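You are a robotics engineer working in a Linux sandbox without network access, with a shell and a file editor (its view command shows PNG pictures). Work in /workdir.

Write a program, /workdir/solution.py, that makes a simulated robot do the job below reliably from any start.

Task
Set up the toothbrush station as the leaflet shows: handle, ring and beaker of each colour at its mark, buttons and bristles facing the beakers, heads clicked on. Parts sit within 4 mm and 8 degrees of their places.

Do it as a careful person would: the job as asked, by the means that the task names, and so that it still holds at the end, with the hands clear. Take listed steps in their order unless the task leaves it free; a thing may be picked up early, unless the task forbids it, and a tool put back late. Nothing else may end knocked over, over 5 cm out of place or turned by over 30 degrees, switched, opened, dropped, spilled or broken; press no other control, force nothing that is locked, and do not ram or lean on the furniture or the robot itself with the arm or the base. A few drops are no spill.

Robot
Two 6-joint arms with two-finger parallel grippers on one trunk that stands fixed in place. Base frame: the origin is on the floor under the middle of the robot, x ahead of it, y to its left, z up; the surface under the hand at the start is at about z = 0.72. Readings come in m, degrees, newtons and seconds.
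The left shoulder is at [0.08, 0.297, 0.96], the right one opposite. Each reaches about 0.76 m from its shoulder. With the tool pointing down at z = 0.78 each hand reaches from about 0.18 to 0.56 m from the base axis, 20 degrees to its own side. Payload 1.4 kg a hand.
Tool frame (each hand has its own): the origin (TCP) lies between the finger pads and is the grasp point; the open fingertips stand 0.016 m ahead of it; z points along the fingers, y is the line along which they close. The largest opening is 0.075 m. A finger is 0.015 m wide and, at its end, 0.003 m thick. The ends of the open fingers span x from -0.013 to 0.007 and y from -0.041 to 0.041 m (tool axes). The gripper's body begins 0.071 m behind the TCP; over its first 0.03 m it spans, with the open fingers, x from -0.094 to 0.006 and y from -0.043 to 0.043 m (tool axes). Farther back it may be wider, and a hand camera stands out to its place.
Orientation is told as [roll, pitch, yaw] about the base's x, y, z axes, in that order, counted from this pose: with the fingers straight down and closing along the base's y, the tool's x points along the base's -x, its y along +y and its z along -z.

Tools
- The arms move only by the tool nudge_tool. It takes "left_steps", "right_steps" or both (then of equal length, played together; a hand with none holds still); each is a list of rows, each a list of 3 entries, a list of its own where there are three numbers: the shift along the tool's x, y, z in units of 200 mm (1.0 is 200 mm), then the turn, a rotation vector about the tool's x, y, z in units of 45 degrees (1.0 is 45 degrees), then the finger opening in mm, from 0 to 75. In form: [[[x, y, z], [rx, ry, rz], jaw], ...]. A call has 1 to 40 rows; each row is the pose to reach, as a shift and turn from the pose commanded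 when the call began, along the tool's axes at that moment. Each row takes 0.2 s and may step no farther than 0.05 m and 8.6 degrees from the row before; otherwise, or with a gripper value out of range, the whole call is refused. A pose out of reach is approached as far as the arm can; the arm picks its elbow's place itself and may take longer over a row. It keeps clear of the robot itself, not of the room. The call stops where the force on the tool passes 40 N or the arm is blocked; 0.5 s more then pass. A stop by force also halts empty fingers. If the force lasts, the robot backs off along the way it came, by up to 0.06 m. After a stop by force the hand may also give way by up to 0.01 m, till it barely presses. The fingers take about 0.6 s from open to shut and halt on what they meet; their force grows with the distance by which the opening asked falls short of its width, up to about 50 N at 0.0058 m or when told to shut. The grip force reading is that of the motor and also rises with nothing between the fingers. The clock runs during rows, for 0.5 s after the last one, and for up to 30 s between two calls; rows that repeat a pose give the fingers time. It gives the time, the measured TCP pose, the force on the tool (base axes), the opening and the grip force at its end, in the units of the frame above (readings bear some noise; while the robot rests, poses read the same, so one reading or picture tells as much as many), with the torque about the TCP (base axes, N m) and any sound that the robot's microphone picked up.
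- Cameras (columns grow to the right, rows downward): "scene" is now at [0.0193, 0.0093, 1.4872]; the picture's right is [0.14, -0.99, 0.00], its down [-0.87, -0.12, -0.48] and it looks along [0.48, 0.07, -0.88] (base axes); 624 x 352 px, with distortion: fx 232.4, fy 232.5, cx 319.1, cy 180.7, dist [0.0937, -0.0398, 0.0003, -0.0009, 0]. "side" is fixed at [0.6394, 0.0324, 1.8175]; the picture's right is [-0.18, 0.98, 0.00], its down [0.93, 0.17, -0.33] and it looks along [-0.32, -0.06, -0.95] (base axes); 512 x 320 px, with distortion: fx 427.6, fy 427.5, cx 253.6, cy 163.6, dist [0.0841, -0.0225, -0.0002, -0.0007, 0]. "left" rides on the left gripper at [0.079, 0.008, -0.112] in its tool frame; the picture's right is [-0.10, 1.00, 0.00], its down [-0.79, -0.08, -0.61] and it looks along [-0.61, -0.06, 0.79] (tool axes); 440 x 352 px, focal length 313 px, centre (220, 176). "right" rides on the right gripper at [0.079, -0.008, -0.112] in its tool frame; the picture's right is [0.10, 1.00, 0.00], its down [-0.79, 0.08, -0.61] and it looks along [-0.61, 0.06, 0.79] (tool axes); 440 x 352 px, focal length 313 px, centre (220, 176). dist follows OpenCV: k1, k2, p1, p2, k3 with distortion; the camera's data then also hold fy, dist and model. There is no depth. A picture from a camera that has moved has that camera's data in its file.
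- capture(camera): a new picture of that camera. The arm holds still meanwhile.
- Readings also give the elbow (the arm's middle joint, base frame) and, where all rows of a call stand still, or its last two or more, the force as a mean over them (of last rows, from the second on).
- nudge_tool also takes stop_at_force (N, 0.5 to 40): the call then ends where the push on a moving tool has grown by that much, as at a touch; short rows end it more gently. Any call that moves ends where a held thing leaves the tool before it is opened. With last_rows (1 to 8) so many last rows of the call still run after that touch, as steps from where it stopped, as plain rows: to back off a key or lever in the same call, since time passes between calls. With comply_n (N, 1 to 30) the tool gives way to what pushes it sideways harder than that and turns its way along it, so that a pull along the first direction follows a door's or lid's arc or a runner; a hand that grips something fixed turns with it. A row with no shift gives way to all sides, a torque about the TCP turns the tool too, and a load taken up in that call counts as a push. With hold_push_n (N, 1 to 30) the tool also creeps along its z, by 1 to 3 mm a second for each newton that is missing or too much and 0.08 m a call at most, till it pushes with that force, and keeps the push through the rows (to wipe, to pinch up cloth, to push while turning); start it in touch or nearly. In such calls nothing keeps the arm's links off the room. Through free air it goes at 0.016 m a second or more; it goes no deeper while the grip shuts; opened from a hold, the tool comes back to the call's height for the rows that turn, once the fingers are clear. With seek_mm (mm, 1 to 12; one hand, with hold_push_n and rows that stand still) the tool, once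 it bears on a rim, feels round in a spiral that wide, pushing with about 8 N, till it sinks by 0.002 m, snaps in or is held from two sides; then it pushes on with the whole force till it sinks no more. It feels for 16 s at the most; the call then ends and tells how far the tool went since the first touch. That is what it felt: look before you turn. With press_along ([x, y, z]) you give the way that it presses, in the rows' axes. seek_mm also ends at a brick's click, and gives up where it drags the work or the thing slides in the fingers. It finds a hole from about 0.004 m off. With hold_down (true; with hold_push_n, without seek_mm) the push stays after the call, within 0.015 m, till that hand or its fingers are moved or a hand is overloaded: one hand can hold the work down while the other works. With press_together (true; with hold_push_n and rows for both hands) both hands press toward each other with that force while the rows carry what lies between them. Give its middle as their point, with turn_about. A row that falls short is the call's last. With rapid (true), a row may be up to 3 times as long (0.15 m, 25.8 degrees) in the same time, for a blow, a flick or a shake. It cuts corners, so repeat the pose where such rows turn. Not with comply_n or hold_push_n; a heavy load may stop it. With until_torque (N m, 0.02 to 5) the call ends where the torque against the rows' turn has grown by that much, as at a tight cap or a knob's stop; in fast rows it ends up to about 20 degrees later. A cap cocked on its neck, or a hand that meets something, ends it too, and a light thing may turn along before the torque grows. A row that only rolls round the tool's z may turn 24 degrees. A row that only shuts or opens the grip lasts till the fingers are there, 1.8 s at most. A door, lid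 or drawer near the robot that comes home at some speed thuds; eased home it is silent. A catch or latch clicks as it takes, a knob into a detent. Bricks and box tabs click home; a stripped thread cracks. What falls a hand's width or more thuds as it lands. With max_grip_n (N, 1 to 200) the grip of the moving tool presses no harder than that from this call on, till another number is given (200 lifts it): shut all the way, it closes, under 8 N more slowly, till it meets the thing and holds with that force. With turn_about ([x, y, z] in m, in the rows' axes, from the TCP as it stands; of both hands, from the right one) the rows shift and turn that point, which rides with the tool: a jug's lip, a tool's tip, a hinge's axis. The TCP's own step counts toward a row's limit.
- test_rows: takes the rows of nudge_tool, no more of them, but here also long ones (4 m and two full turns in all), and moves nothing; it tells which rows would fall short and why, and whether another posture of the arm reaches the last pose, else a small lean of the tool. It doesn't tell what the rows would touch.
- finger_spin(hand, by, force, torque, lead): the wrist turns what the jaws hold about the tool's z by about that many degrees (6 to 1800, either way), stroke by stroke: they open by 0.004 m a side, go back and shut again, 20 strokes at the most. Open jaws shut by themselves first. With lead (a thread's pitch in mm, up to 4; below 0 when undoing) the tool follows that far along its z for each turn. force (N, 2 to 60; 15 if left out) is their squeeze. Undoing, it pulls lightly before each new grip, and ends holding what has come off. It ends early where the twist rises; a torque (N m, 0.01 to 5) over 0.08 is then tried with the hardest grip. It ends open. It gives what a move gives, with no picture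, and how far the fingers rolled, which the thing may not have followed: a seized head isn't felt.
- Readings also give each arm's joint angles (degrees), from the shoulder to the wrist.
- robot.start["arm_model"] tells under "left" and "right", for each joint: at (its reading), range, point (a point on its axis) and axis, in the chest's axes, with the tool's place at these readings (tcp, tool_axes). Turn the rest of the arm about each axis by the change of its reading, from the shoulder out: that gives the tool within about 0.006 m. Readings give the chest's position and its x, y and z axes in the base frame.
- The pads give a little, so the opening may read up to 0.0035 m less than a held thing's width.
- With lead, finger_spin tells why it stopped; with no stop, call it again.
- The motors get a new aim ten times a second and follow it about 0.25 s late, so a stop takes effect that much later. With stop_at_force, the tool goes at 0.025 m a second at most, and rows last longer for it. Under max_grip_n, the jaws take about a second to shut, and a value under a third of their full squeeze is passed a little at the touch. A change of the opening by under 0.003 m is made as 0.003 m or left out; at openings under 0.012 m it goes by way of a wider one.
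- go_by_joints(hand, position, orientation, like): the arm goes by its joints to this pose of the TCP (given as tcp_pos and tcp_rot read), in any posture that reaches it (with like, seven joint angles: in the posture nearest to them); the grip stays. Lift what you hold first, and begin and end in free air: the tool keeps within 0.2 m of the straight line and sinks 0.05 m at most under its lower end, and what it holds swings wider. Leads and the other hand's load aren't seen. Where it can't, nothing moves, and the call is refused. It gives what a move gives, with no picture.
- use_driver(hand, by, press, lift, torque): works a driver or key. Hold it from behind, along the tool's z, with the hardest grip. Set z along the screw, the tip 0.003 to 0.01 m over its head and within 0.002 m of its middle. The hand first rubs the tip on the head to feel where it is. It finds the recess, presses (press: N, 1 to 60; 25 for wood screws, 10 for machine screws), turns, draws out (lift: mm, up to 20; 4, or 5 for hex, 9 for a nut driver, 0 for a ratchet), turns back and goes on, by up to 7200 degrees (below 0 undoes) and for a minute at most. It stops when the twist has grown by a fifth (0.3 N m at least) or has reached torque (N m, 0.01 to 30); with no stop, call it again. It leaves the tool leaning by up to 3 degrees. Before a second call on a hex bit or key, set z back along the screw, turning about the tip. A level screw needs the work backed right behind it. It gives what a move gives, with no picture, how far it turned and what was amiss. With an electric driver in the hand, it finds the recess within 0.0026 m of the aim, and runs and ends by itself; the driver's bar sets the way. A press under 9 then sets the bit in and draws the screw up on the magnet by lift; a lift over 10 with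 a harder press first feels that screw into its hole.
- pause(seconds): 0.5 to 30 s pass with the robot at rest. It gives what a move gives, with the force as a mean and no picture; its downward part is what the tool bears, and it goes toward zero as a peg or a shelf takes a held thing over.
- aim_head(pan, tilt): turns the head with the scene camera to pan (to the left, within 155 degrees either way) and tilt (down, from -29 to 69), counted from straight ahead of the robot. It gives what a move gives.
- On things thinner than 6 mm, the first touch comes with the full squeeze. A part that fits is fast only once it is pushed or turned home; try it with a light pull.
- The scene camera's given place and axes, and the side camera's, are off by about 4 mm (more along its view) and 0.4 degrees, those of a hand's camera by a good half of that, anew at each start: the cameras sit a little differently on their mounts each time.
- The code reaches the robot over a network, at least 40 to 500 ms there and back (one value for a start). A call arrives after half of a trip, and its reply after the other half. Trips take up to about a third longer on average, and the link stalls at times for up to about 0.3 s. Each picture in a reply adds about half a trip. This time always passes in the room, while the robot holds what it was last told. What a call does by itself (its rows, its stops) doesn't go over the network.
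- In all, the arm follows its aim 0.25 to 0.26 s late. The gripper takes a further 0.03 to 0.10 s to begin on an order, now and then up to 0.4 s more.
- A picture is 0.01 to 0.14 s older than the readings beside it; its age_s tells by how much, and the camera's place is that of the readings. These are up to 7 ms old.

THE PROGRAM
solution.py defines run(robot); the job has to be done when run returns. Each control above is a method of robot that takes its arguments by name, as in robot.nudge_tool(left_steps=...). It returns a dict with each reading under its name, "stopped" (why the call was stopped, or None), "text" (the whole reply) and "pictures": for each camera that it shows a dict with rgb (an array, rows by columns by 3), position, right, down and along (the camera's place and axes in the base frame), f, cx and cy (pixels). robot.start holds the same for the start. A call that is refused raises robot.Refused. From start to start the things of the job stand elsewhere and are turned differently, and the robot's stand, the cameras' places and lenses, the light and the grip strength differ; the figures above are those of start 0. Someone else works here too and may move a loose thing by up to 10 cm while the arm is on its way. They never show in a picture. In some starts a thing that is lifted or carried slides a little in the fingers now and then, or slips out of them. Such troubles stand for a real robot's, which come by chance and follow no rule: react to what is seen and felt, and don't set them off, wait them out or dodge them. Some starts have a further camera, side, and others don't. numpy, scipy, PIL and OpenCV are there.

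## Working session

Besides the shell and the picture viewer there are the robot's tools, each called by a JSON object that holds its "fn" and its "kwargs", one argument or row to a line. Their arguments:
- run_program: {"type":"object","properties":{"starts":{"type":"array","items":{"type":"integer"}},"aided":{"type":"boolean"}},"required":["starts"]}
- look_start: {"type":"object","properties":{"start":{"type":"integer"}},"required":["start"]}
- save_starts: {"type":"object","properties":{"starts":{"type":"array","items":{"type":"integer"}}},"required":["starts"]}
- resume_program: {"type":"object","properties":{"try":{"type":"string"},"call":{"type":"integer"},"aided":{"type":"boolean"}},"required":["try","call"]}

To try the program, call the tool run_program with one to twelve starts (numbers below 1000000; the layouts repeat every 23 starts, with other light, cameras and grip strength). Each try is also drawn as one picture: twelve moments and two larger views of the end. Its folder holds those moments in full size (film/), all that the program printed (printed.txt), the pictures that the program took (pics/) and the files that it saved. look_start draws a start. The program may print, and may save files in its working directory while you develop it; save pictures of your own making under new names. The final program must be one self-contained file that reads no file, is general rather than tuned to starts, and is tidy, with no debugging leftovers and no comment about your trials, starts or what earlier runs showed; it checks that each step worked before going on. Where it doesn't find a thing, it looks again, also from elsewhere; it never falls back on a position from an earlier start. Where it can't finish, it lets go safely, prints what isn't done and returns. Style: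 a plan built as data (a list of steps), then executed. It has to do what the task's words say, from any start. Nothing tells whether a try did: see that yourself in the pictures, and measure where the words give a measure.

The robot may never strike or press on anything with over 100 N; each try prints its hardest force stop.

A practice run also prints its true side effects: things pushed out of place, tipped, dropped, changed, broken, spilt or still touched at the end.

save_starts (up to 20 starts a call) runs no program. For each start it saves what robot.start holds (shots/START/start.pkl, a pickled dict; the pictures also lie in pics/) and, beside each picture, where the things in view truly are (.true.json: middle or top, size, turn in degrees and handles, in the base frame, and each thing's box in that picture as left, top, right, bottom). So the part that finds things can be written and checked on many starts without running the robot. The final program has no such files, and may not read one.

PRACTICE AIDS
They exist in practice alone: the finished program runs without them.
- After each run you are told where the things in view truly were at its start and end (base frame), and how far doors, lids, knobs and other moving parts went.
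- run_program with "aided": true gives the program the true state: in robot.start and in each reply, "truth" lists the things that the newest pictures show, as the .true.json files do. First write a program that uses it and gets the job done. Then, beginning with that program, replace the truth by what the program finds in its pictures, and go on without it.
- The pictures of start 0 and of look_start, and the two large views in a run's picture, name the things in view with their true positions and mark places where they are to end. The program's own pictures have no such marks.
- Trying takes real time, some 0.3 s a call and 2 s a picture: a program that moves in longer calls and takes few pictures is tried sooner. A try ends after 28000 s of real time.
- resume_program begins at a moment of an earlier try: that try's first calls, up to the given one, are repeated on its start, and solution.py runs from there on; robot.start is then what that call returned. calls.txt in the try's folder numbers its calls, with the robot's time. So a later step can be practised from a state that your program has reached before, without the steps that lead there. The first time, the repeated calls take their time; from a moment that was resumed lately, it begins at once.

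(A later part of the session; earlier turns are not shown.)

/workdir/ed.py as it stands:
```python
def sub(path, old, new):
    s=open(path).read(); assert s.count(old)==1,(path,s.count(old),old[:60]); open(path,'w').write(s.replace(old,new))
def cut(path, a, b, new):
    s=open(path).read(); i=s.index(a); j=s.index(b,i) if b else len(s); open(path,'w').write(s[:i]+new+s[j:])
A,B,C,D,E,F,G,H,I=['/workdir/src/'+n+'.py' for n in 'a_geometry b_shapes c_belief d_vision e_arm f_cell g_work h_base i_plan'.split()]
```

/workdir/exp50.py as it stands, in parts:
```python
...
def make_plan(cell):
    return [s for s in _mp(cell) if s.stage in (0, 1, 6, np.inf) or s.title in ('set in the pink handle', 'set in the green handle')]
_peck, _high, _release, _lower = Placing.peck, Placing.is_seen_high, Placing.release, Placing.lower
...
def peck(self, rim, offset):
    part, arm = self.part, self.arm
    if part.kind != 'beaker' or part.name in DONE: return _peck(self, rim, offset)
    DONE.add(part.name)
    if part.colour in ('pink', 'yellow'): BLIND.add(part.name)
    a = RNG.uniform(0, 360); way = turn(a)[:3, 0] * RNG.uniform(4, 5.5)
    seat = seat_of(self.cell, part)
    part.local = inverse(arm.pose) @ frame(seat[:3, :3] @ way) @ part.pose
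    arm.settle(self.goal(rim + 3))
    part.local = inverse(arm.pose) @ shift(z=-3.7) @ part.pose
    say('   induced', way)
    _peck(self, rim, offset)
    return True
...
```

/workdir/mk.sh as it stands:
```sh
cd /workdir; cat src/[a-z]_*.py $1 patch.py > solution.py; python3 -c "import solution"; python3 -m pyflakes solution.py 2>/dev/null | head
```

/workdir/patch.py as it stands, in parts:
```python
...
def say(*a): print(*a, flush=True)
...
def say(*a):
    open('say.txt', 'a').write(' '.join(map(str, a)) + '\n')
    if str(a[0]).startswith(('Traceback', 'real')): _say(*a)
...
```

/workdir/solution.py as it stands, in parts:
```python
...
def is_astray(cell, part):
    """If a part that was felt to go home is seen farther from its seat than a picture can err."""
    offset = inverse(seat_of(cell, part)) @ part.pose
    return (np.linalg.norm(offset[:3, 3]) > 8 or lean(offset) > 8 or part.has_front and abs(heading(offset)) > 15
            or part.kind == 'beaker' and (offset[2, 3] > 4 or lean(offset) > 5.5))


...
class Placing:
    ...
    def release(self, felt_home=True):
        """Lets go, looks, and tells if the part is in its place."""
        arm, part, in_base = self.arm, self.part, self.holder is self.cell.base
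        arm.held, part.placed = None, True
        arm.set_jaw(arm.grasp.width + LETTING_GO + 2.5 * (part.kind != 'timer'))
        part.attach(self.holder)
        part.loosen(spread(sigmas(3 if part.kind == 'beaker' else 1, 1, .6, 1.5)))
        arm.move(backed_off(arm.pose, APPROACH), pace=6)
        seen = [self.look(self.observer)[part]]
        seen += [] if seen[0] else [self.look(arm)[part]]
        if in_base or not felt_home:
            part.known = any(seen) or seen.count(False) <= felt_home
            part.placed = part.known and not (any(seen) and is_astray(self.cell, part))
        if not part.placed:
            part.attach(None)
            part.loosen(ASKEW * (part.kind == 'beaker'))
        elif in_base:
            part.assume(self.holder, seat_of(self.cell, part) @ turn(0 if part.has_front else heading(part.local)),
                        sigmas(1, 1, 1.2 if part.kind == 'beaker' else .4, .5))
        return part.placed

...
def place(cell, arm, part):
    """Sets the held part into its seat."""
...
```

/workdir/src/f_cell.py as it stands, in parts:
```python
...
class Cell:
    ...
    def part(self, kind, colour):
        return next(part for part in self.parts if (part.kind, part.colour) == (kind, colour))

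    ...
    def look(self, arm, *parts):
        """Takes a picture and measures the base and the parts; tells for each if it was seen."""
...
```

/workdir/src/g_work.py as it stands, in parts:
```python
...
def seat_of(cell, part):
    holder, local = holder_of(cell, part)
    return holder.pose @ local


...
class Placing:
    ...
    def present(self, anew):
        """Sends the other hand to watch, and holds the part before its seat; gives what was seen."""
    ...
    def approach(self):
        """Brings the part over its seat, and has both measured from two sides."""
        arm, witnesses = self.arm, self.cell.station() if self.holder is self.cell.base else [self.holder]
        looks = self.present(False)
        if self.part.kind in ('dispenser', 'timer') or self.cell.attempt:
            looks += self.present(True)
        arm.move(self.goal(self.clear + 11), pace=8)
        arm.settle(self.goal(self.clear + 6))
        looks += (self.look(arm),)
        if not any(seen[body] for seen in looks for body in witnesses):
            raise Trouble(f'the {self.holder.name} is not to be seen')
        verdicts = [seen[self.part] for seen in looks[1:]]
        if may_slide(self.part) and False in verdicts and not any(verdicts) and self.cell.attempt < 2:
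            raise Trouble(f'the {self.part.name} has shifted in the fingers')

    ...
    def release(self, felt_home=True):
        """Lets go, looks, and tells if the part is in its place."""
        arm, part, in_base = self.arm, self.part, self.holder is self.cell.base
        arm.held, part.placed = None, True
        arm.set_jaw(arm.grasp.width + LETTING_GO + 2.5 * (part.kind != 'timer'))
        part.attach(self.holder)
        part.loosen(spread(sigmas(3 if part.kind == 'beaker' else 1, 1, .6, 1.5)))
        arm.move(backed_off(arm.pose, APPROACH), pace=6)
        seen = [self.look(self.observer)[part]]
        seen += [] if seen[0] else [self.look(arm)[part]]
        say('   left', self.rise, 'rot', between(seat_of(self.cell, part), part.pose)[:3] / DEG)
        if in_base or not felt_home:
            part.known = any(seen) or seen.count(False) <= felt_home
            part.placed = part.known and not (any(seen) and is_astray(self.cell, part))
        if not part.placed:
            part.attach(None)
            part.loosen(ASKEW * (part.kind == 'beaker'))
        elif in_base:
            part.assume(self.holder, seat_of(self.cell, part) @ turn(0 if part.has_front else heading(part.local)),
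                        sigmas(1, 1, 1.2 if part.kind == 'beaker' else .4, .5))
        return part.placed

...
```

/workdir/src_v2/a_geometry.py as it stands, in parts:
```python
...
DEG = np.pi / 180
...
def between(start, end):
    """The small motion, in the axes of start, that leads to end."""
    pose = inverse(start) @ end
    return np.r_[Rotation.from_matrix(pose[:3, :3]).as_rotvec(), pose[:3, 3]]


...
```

View /workdir/v/a.png

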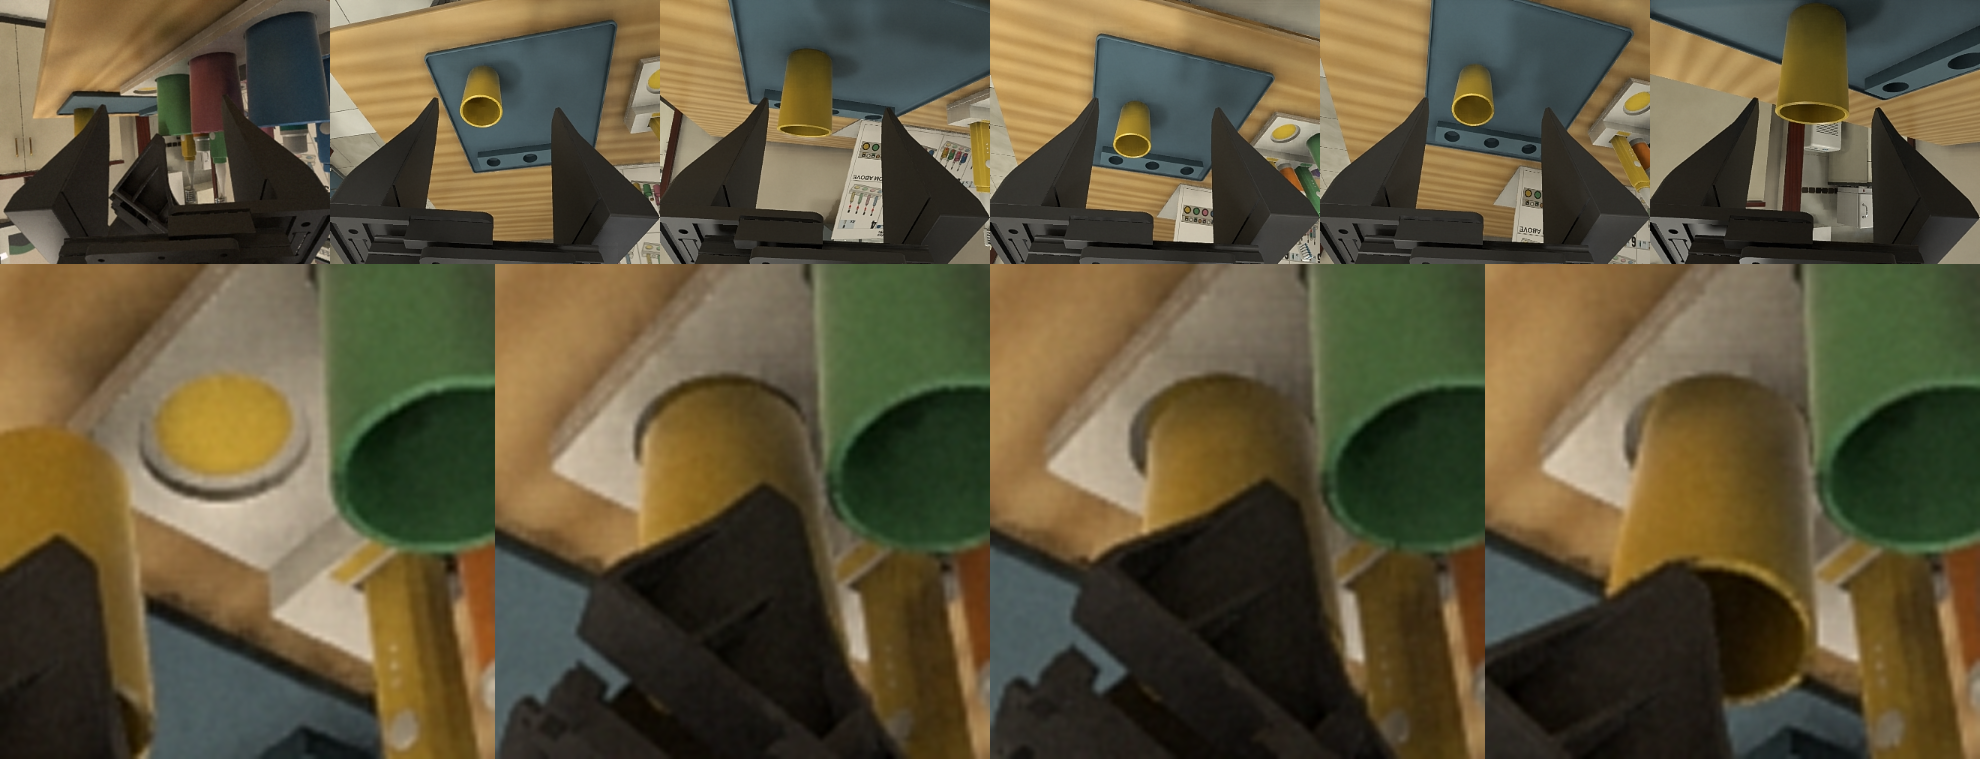

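```bash
cd /workdir; cp -r src src_v3; cat > edit92.py <<'EOF'
from ed import *
sub(G, '''        """Brings the part over its seat, and has both measured from two sides."""
''', '''        """Brings the part over its seat, and has both measured from two sides.

        A beaker is watched from the best view at the last, since few views show if it rests on the rim.
        """
''')
sub(G, '''            looks += self.present(True)
''', '''            looks += self.present(True)
            looks += self.present(False) if self.part.kind == 'beaker' else ()
''')
sub(G, '''        seen += [] if seen[0] else [self.look(arm)[part]]
''', '''        say('   first', self.rise, 'rot', between(seat_of(self.cell, part), part.pose)[:3] / DEG)
        seen += [] if seen[0] and part.kind != 'beaker' else [self.look(arm)[part]]
''')
EOF
python3 edit92.py; sed -e "s/ or s.title in ('set in the pink handle', 'set in the green handle')/ or s.title in ('set in the green handle',)/" -e "s/if part.colour in ('pink', 'yellow')/if part.colour != 'blue'/" exp50.py > exp51.py; sh mk.sh exp51.py
```

```text
(no output)
```

{"fn": "run_program", "kwargs": {
  "starts": [544,545,546,547],
  "aided": true
}}

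```text
start 544: the program ran to its end; ended at 630 s after 280 calls; force stops 0; side effects: none; picture: runs/053_start544/film.png
truly, at the start (base frame, m): toothbrush station base middle [0.513, -0.054, 0.737], turned -79.0 degrees; blue brush handle middle [0.57, 0.234, 0.796], turned -90.0 degrees; blue marker ring middle [0.388, 0.333, 0.729], turned -166.0 degrees; pink brush handle middle [0.57, 0.358, 0.796], turned -90.0 degrees; pink marker ring middle [0.351, 0.197, 0.729], turned -144.0 degrees; green brush handle middle [0.57, 0.172, 0.796], turned -90.0 degrees; green marker ring middle [0.423, 0.375, 0.729], turned -133.0 degrees; yellow brush handle middle [0.57, 0.296, 0.796], turned -90.0 degrees; yellow marker ring middle [0.424, 0.261, 0.729], turned -52.0 degrees; blue rinsing beaker middle [0.478, -0.42, 0.764], turned -91.0 degrees; pink rinsing beaker middle [0.386, -0.308, 0.764], turned -91.0 degrees; green rinsing beaker middle [0.481, -0.31, 0.764], turned -91.0 degrees; yellow rinsing beaker middle [0.383, -0.418, 0.764], turned -91.0 degrees; mint toothpaste dispenser middle [0.57, -0.442, 0.779], turned -91.0 degrees; sand timer middle [0.605, -0.356, 0.767], turned -27.0 degrees; orange toothpaste dispenser middle [0.574, -0.292, 0.779], turned -91.0 degrees
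truly, at the end (base frame, m): toothbrush station base middle [0.406, -0.041, 0.737], turned -91.0 degrees; blue brush handle middle [0.57, 0.234, 0.796], turned -90.0 degrees; blue marker ring middle [0.388, 0.333, 0.729], turned -166.0 degrees; pink brush handle middle [0.57, 0.358, 0.796], turned -90.0 degrees; pink marker ring middle [0.351, 0.197, 0.729], turned -144.0 degrees; green brush handle middle [0.446, -0.079, 0.801], turned -91.0 degrees; green marker ring middle [0.423, 0.375, 0.729], turned -133.0 degrees; yellow brush handle middle [0.57, 0.296, 0.796], turned -90.0 degrees; yellow marker ring middle [0.424, 0.261, 0.729], turned -52.0 degrees; blue rinsing beaker middle [0.38, 0.072, 0.769], turned -100.0 degrees; pink rinsing beaker middle [0.379, -0.003, 0.769], turned -146.0 degrees; green rinsing beaker middle [0.376, -0.077, 0.772], turned -82.0 degrees; yellow rinsing beaker middle [0.376, -0.152, 0.769], turned -39.0 degrees; mint toothpaste dispenser middle [0.57, -0.442, 0.779], turned -91.0 degrees; sand timer middle [0.605, -0.357, 0.767], turned -28.0 degrees; orange toothpaste dispenser middle [0.574, -0.292, 0.779], turned -91.0 degrees
real 626s cpu 60s

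start 545: the program ran to its end; ended at 676 s after 308 calls; force stops 0; side effects: none; picture: runs/053_start545/film.png
truly, at the start (base frame, m): toothbrush station base middle [0.484, -0.004, 0.737], turned -86.0 degrees; blue brush handle middle [0.52, 0.284, 0.796], turned -90.0 degrees; blue marker ring middle [0.298, 0.354, 0.729], turned -180.0 degrees; pink brush handle middle [0.52, 0.408, 0.796], turned -90.0 degrees; pink marker ring middle [0.318, 0.244, 0.729], turned 145.0 degrees; green brush handle middle [0.52, 0.222, 0.796], turned -90.0 degrees; green marker ring middle [0.34, 0.408, 0.729], turned -90.0 degrees; yellow brush handle middle [0.52, 0.346, 0.796], turned -90.0 degrees; yellow marker ring middle [0.366, 0.261, 0.729], turned 65.0 degrees; blue rinsing beaker middle [0.435, -0.37, 0.764], turned -90.0 degrees; pink rinsing beaker middle [0.34, -0.26, 0.764], turned -90.0 degrees; green rinsing beaker middle [0.435, -0.26, 0.764], turned -90.0 degrees; yellow rinsing beaker middle [0.34, -0.37, 0.764], turned -90.0 degrees; mint toothpaste dispenser middle [0.528, -0.39, 0.779], turned -90.0 degrees; sand timer middle [0.528, -0.315, 0.766], turned -90.0 degrees; orange toothpaste dispenser middle [0.528, -0.24, 0.779], turned -90.0 degrees
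truly, at the end (base frame, m): toothbrush station base middle [0.446, 0.005, 0.737], turned -88.0 degrees; blue brush handle middle [0.52, 0.284, 0.796], turned -90.0 degrees; blue marker ring middle [0.298, 0.354, 0.729], turned -180.0 degrees; pink brush handle middle [0.52, 0.408, 0.796], turned -90.0 degrees; pink marker ring middle [0.318, 0.244, 0.729], turned 145.0 degrees; green brush handle middle [0.487, -0.031, 0.801], turned -88.0 degrees; green marker ring middle [0.34, 0.408, 0.729], turned -90.0 degrees; yellow brush handle middle [0.52, 0.346, 0.796], turned -90.0 degrees; yellow marker ring middle [0.366, 0.261, 0.729], turned 65.0 degrees; blue rinsing beaker middle [0.415, 0.116, 0.769], turned -110.0 degrees; pink rinsing beaker middle [0.417, 0.041, 0.769], turned -109.0 degrees; green rinsing beaker middle [0.42, -0.032, 0.769], turned -55.0 degrees; yellow rinsing beaker middle [0.422, -0.106, 0.769], turned -113.0 degrees; mint toothpaste dispenser middle [0.528, -0.39, 0.779], turned -90.0 degrees; sand timer middle [0.528, -0.315, 0.766], turned -90.0 degrees; orange toothpaste dispenser middle [0.528, -0.24, 0.779], turned -90.0 degrees
real 714s cpu 85s

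start 546: the program ran to its end; ended at 712 s after 353 calls; force stops 0; side effects: none; picture: runs/053_start546/film.png
truly, at the start (base frame, m): toothbrush station base middle [0.516, -0.024, 0.737], turned 4.0 degrees; blue brush handle middle [0.618, 0.238, 0.796], turned -90.0 degrees; blue marker ring middle [0.477, 0.294, 0.729], turned 106.0 degrees; pink brush handle middle [0.617, 0.362, 0.796], turned -90.0 degrees; pink marker ring middle [0.424, 0.204, 0.729], turned 14.0 degrees; green brush handle middle [0.618, 0.176, 0.796], turned -90.0 degrees; green marker ring middle [0.46, 0.357, 0.729], turned 38.0 degrees; yellow brush handle middle [0.617, 0.3, 0.796], turned -90.0 degrees; yellow marker ring middle [0.429, 0.248, 0.729], turned -169.0 degrees; blue rinsing beaker middle [0.535, -0.42, 0.764], turned -90.0 degrees; pink rinsing beaker middle [0.44, -0.31, 0.764], turned -90.0 degrees; green rinsing beaker middle [0.535, -0.31, 0.764], turned -90.0 degrees; yellow rinsing beaker middle [0.44, -0.42, 0.764], turned -90.0 degrees; mint toothpaste dispenser middle [0.628, -0.44, 0.779], turned -90.0 degrees; sand timer middle [0.661, -0.353, 0.767], turned 47.0 degrees; orange toothpaste dispenser middle [0.628, -0.29, 0.779], turned -90.0 degrees
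truly, at the end (base frame, m): toothbrush station base middle [0.411, -0.034, 0.737], turned -91.0 degrees; blue brush handle middle [0.618, 0.238, 0.796], turned -90.0 degrees; blue marker ring middle [0.477, 0.294, 0.729], turned 106.0 degrees; pink brush handle middle [0.617, 0.362, 0.796], turned -90.0 degrees; pink marker ring middle [0.424, 0.204, 0.729], turned 14.0 degrees; green brush handle middle [0.45, -0.072, 0.801], turned -90.0 degrees; green marker ring middle [0.46, 0.357, 0.729], turned 38.0 degrees; yellow brush handle middle [0.617, 0.3, 0.796], turned -90.0 degrees; yellow marker ring middle [0.429, 0.248, 0.729], turned -169.0 degrees; blue rinsing beaker middle [0.385, 0.077, 0.769], turned -109.0 degrees; pink rinsing beaker middle [0.383, 0.003, 0.769], turned -41.0 degrees; green rinsing beaker middle [0.383, -0.07, 0.769], turned -40.0 degrees; yellow rinsing beaker middle [0.382, -0.144, 0.769], turned -48.0 degrees; mint toothpaste dispenser middle [0.628, -0.44, 0.779], turned -90.0 degrees; sand timer middle [0.661, -0.354, 0.767], turned 45.0 degrees; orange toothpaste dispenser middle [0.628, -0.29, 0.779], turned -90.0 degrees
real 762s cpu 82s

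start 547: the program ran to its end; ended at 730 s after 307 calls; force stops 0; side effects: none; picture: runs/053_start547/film.png
truly, at the start (base frame, m): toothbrush station base middle [0.438, -0.055, 0.737], turned -90.0 degrees; blue brush handle middle [0.47, 0.234, 0.796], turned -90.0 degrees; blue marker ring middle [0.225, 0.268, 0.724], turned -156.0 degrees; pink brush handle middle [0.47, 0.358, 0.796], turned -90.0 degrees; pink marker ring middle [0.335, 0.19, 0.729], turned 117.0 degrees; green brush handle middle [0.47, 0.172, 0.796], turned -90.0 degrees; green marker ring middle [0.25, 0.322, 0.729], turned -126.0 degrees; yellow brush handle middle [0.47, 0.296, 0.796], turned -90.0 degrees; yellow marker ring middle [0.262, 0.231, 0.729], turned 93.0 degrees; blue rinsing beaker middle [0.385, -0.42, 0.764], turned -90.0 degrees; pink rinsing beaker middle [0.29, -0.31, 0.764], turned -90.0 degrees; green rinsing beaker middle [0.385, -0.31, 0.764], turned -90.0 degrees; yellow rinsing beaker middle [0.29, -0.42, 0.764], turned -90.0 degrees; mint toothpaste dispenser middle [0.478, -0.44, 0.779], turned -90.0 degrees; sand timer middle [0.478, -0.365, 0.766], turned -90.0 degrees; orange toothpaste dispenser middle [0.478, -0.29, 0.779], turned -90.0 degrees
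truly, at the end (base frame, m): toothbrush station base middle [0.402, -0.04, 0.737], turned -90.0 degrees; blue brush handle middle [0.47, 0.234, 0.796], turned -90.0 degrees; blue marker ring middle [0.225, 0.268, 0.724], turned -156.0 degrees; pink brush handle middle [0.47, 0.358, 0.796], turned -90.0 degrees; pink marker ring middle [0.335, 0.19, 0.729], turned 117.0 degrees; green brush handle middle [0.442, -0.077, 0.801], turned -89.0 degrees; green marker ring middle [0.25, 0.322, 0.729], turned -126.0 degrees; yellow brush handle middle [0.47, 0.296, 0.796], turned -90.0 degrees; yellow marker ring middle [0.262, 0.231, 0.729], turned 93.0 degrees; blue rinsing beaker middle [0.373, 0.072, 0.769], turned -108.0 degrees; pink rinsing beaker middle [0.372, -0.003, 0.77], turned -120.0 degrees; green rinsing beaker middle [0.375, -0.077, 0.769], turned 179.0 degrees; yellow rinsing beaker middle [0.375, -0.151, 0.772], turned -88.0 degrees; mint toothpaste dispenser middle [0.478, -0.44, 0.779], turned -90.0 degrees; sand timer middle [0.478, -0.365, 0.766], turned -90.0 degrees; orange toothpaste dispenser middle [0.478, -0.29, 0.779], turned -90.0 degrees
real 685s cpu 55s
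```

```bash
cd /workdir; cp final_v3.py solution.py; for d in runs/053*; do echo $d; grep -E "^==.*beaker|^!|induced|blind|seen|first|left|TRUE" $d/say.txt | cut -c1-110; done
```

```text
runs/053_start544
 #22 v8 L: base n145 0.93 x0 d0.8; left tray n210 0.97 x3 d5.1; blue handle n52 0.96 x0 d0.3; green handle n49
   base grip left 44.0 [8] 20 20 [400. -40.] -90.00000000000001
 #44 v13 L: base n219 0.76 x1 d1.9; left tray n131 0.95 x2 d1.2
   first [1.7 0.2 0.8] rot [-0.1 -0.2 -0.1]
   left [1.7 0.2 0.8] rot [-0.1 -0.2 -0.1]
== set in the blue beaker 0 170s
   induced [ 3.6 -4.2  0. ]
   seen [-0.8  6.6  2.4]
   first [-0.7  6.2  2.7] rot [ -1.1  -0.1 -20. ]
   left [-3.7  5.1  0.8] rot [ -0.9   7.3 -20.1]
   TRUE False [ 1.5 -0.9  3. ]
! set in the blue beaker the blue beaker does not sit in its place #103
== set in the blue beaker 1 244s
   seen [-0.3  0.7  1.4]
   first [-0.3  0.1 -0.1] rot [-1.2 -0.1 11.1]
   left [-0.8  0.1  0.3] rot [-1.2 -0.3 11. ]
   TRUE True [-1.5  0.   0. ]
== set in the pink beaker 0 326s
   induced [4.1 1.  0. ]
   blind
   first [-2.   2.1  0.9] rot [ -0.3   5.8 -40.2]
   left [-1.8  2.2  0.8] rot [ -0.2   5.7 -40.2]
   TRUE False [-1.5 -1.7  3. ]
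! set in the pink beaker the pink beaker does not sit in its place #174
== set in the pink beaker 1 390s
   seen [-1.   0.4  1.8]
   first [-0.4  0.7  1. ] rot [ -1.3  -0.8 -49.3]
   left [-0.5  0.1  0.6] rot [  0.1  -0.8 -49.4]
   TRUE True [-0.5  0.3  0. ]
== set in the green beaker 0 481s
   induced [ 5.1 -0.8  0. ]
   blind
   first [-1.   1.5  2. ] rot [ 2.7  2.9 20.1]
   left [-0.8  1.6  2. ] rot [ 2.7  2.9 20.1]
   TRUE True [-0.5 -1.4  3. ]
== set in the yellow beaker 0 547s
   induced [-1.6  4.4  0. ]
   blind
   first [ 0.6  1.3 -0.5] rot [ 0.7  0.7 50.7]
   left [ 0.5  1.4 -0.2] rot [ 1.5 -0.6 50.7]
   TRUE True [ 0.5 -0.1  0. ]
runs/053_start545
 #20 v7 L: base n170 0.93 x1 d1.3; left tray n207 0.95 x4 d6.2; blue handle n57 0.95 x0 d0.1; pink handle n18 
 #43 v13 L: base n274 0.88 x0 d0.5; left tray n133 0.96 x1 d0.9
   first [ 1.2  0.1 -0. ] rot [ 0.3 -0.3 -0.3]
   left [ 1.2  0.1 -0. ] rot [ 0.3 -0.3 -0.3]
== set in the blue beaker 0 165s
   induced [2.4 4.7 0. ]
   seen [-0.4 -4.   4.8]
! set in the blue beaker the blue beaker does not go home #101
== set in the blue beaker 1 236s
   seen [-0.6 -0.1  1.6]
   first [-1.1  0.6  0.4] rot [ -0.8   2.3 -19.2]
   left [-0.7  0.6  0.3] rot [ -0.1  -0.2 -19.2]
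   TRUE True [-1.   0.9  0. ]
== set in the pink beaker 0 288s
   induced [-2.7  4.8  0. ]
   blind
   first [-0.3  1.1  0. ] rot [ -0.6   1.1 -19.7]
   left [-0.4  0.4  0.1] rot [  0.6   0.4 -19.8]
   TRUE True [0.  0.3 0. ]
== set in the green beaker 0 356s
   induced [-5.2 -1.6  0. ]
   blind
   first [-1.2  1.9  2.5] rot [ 0.6  0.  40.5]
   left [0.6 3.1 2.2] rot [-4.9 -7.1 40.4]
   TRUE False [-0.9  0.7  3. ]
! set in the green beaker the green beaker does not sit in its place #193
== set in the green beaker 1 421s
   seen [-1.   1.1  1.2]
   first [-0.5  2.4  0. ] rot [-0.2  1.  30.3]
   left [-0.5  2.5  0.1] rot [ 0.3  0.3 30.3]
   TRUE True [-0.9  0.7  0. ]
== set in the yellow beaker 0 513s
   induced [ 1.1 -4.   0. ]
   blind
   first [-0.7  2.8  4.3] rot [ 2.7  1.6 10.2]
   left [-0.8  2.6  4.4] rot [ 2.7  1.7 10.2]
   TRUE False [-0.8  2.1  3. ]
! set in the yellow beaker the yellow beaker does not sit in its place #264
== set in the yellow beaker 1 575s
   seen [-1.   0.7  1.1]
   first [-0.4  0.8  1. ] rot [ -3.3   1.  -18.8]
   left [-1.1  0.3  1.4] rot [ -0.5  -0.  -18.8]
   TRUE True [-0.9  0.1  0. ]
runs/053_start546
 #18 v6 L: base n185 0.95 x0 d0.8; left tray n202 0.99 x1 d2.5; blue handle n50 0.98 x0 d0.5; green handle n49
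   base grip left 44.0 [4] 37 37 [410. -30.] -89.99999999999999
 #44 v13 L: base n147 0.80 x1 d1.9; left tray n140 0.98 x3 d1.4
   first [1.6 0.5 0.4] rot [ 0.7 -0.2  0.3]
   left [1.6 0.5 0.4] rot [ 0.7 -0.2  0.3]
== set in the blue beaker 0 166s
   induced [-5.2 -0.1  0. ]
   seen [-0.7  0.1  3.9]
! set in the blue beaker the blue beaker does not go home #104
== set in the blue beaker 1 240s
   seen [-1.6  0.6  1.6]
   first [-1.5  0.4  0.4] rot [ -0.3   1.3 -19.5]
   left [-0.2  0.5  0.6] rot [ -0.2   0.7 -19.5]
   TRUE True [0.5 0.1 0. ]
== set in the pink beaker 0 286s
   induced [-4.7  0.1  0. ]
   blind
   first [-0.9 -0.1 -0. ] rot [ 0.   1.1 50.2]
   left [-1.2 -0.5  0.8] rot [ 0.7  0.7 50.3]
   TRUE True [ 0.5 -0.6  0. ]
== set in the green beaker 0 360s
   induced [-3.5 -2.3  0. ]
   blind
   first [-2.   3.2  1.9] rot [ 0.5  0.3 40.7]
   left [0.1 3.7 1.3] rot [-6.6 -5.4 40.7]
   TRUE False [1.5 0.7 4. ]
! set in the green beaker the green beaker does not sit in its place #198
== set in the green beaker 1 420s
   seen [-0.9  1.4  3.2]
! set in the green beaker the green beaker does not go home #239
== set in the green beaker 2 498s
   seen [-0.7  0.7  0.5]
   first [-1.2  2.2  1.1] rot [ 0.9  0.8 30.1]
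   left [-2.   1.1  0.9] rot [-0.   1.4 30.1]
   TRUE True [-0.5  0.6  0. ]
== set in the yellow beaker 0 551s
   induced [4.4 1.3 0. ]
   blind
   first [-0.3  3.3  1.3] rot [ 0.3  0.  40.1]
   left [-0.6  3.1  1.4] rot [ 0.3  0.  40.1]
   TRUE False [ 0.5 -1.1  4. ]
! set in the yellow beaker the yellow beaker does not sit in its place #304
== set in the yellow beaker 1 621s
   seen [0.1 0.9 1.9]
   first [0.3 1.5 1.9] rot [-2.4  0.3  0.5]
   left [-1.1  0.4  1.7] rot [1.2 1.7 0.5]
   TRUE True [-0.5  0.9  0. ]
runs/053_start547
 #34 v14 L: left tray n209 0.96 x2 d4.3; blue handle n38 0.88 x1 d1.2; green handle n33 0.97 x0 d0.2; yellow h
 #57 v20 L: base n275 0.90 x0 d0.4; left tray n122 0.96 x1 d0.6
   first [1.1 0.3 0.3] rot [ 0.2 -0.6  0.1]
   left [1.1 0.3 0.3] rot [ 0.2 -0.6  0.1]
== set in the blue beaker 0 205s
   induced [4.5 0.4 0. ]
   seen [-0.7  2.   3.4]
! set in the blue beaker the blue beaker does not go home #117
== set in the blue beaker 1 286s
   seen [ 2.3  1.  -0.4]
   first [ 2.3  1.  -1.2] rot [  0.2  -2.  -20.2]
   left [-0.6  0.8 -1. ] rot [  0.   -0.4 -20.2]
   TRUE True [-1. -1.  0.]
== set in the pink beaker 0 412s
   induced [-4.7 -0.2  0. ]
   blind
   first [-0.4 -0.8  0.7] rot [ -1.3   0.6 -39.3]
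   left [ 0.2 -0.5  1.2] rot [  1.6  -1.2 -39.3]
   TRUE True [-0. -2.  1.]
== set in the green beaker 0 488s
   induced [4.5 0.6 0. ]
   blind
   first [-2.2  1.9  2.4] rot [ -1.6   6.8 -50. ]
   left [-2.   2.1  2.3] rot [ -1.6   6.8 -50. ]
   TRUE False [-1. -1.  3.]
! set in the green beaker the green beaker does not sit in its place #233
== set in the green beaker 1 562s
   seen [-0.4  1.3  0.4]
   first [-1.   1.9 -0.9] rot [  0.6   0.8 -80.3]
   left [-1.5  1.9 -0.6] rot [  0.4   1.1 -80.4]
   TRUE True [-0.  1.  0.]
== set in the yellow beaker 0 651s
   induced [-2.2 -3.3  0. ]
   blind
   first [-0.4  0.7  0.1] rot [0.3 2.6 9.4]
   left [-0.4  0.8  0.1] rot [0.3 2.6 9.4]
   TRUE True [0. 1. 3.]
```

```bash
cd /workdir; for d in runs/053*; do echo $d; grep -E -A3 "^   first" $d/say.txt | grep -E "beaker|TRUE" | sed -E 's/ #[0-9]+ v[0-9]+ //; s/base [^;]*;//; s/green handle [^;]*;//' | awk '/TRUE/{print "    ",$0; next}{n=split($0,a,";"); printf "%s", a[n]}'; done
```

```text
runs/053_start544
== set in the blue beaker 0 170sR:   blue beaker n118 0.81 x22/n115 0.53 x5 d2.4        TRUE False [ 1.5 -0.9  3. ]
R:   blue beaker n128 0.88 x1 d0.9        TRUE True [-1.5  0.   0. ]
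 pink beaker MISS n117 0.24 x2/n116 0.24 x2 d1.3        TRUE False [-1.5 -1.7  3. ]
 pink beaker n118 0.84 x4 d1.0        TRUE True [-0.5  0.3  0. ]
 green beaker MISS n108 0.29 x3/n108 0.35 x4 d1.8        TRUE True [-0.5 -1.4  3. ]
 yellow beaker n117 0.63 x2/n115 0.69 x1 d0.6        TRUE True [ 0.5 -0.1  0. ]
runs/053_start545
== set in the blue beaker 0 165sR:   blue beaker n119 0.87 x2 d0.2        TRUE True [-1.   0.9  0. ]
 pink beaker n113 0.85 x3 d0.9        TRUE True [0.  0.3 0. ]
 green beaker n126 0.70 x17/n126 0.71 x15 d2.5        TRUE False [-0.9  0.7  3. ]
 green beaker n97 0.71 x1 d0.3        TRUE True [-0.9  0.7  0. ]
 yellow beaker MISS n128 0.45 x7/n130 0.73 x15 d3.1        TRUE False [-0.8  2.1  3. ]
 yellow beaker n121 0.40 x3/n122 0.84 x3 d0.8        TRUE True [-0.9  0.1  0. ]
runs/053_start546
== set in the blue beaker 0 166sR:   blue beaker n119 0.93 x3 d1.3        TRUE True [0.5 0.1 0. ]
 pink beaker n119 0.88 x2 d0.8        TRUE True [ 0.5 -0.6  0. ]
 green beaker n124 0.85 x18/n124 0.84 x16 d2.8        TRUE False [1.5 0.7 4. ]
 green beaker n102 0.81 x3 d1.0        TRUE True [-0.5  0.6  0. ]
 yellow beaker MISS n132 0.59 x9/n132 0.59 x8 d3.7        TRUE False [ 0.5 -1.1  4. ]
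 yellow beaker n120 0.57 x4/n123 0.82 x9 d1.7        TRUE True [-0.5  0.9  0. ]
runs/053_start547
== set in the blue beaker 0 205sR:   blue beaker n118 0.78 x14 d3.5        TRUE True [-1. -1.  0.]
 pink beaker n119 0.97 x4 d0.8        TRUE True [-0. -2.  1.]
 green beaker MISS n109 0.14 x1/n111 0.14 x0 d0.6        TRUE False [-1. -1.  3.]
 green beaker n95 0.79 x1 d0.9        TRUE True [-0.  1.  0.]
 yellow beaker MISS n124 0.22 x4/n122 0.81 x27 d5.5        TRUE True [0. 1. 3.]
```

```bash
cd /workdir; cat > edit93.py <<'EOF'
from ed import *
sub(G, '''            part.placed = part.known and not (any(seen) and is_astray(self.cell, part))
''', '''            tipped = part.kind == 'beaker' and seen[-1] is False and self.cell.attempt < 3
            part.placed = part.known and not tipped and not (any(seen) and is_astray(self.cell, part))
''')
sub(G, '''        """Lets go, looks, and tells if the part is in its place."""
''', '''        """Lets go, looks, and tells if the part is in its place. A beaker may tip, so both hands look at it."""
''')
EOF
python3 edit93.py; python3 final.py; cp solution.py final_v4.py; diff final_v3.py final_v4.py; python3 -c "import solution"
```

```text
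2370 lines; longest 119 ; over 120: []
unused attribute __doc__
undefined []
suspicious []
blank runs 0
1937c1937,1940
<         """Brings the part over its seat, and has both measured from two sides."""
---
>         """Brings the part over its seat, and has both measured from two sides.
> 
>         A beaker is watched from the best view at the last, since few views show if it rests on the rim.
>         """
1941a1945
>             looks += self.present(False) if self.part.kind == 'beaker' else ()
2019c2023
<         """Lets go, looks, and tells if the part is in its place."""
---
>         """Lets go, looks, and tells if the part is in its place. A beaker may tip, so both hands look at it."""
2027c2031
<         seen += [] if seen[0] else [self.look(arm)[part]]
---
>         seen += [] if seen[0] and part.kind != 'beaker' else [self.look(arm)[part]]
2030c2034,2035
<             part.placed = part.known and not (any(seen) and is_astray(self.cell, part))
---
>             tipped = part.kind == 'beaker' and seen[-1] is False and self.cell.attempt < 3
>             part.placed = part.known and not tipped and not (any(seen) and is_astray(self.cell, part))
```

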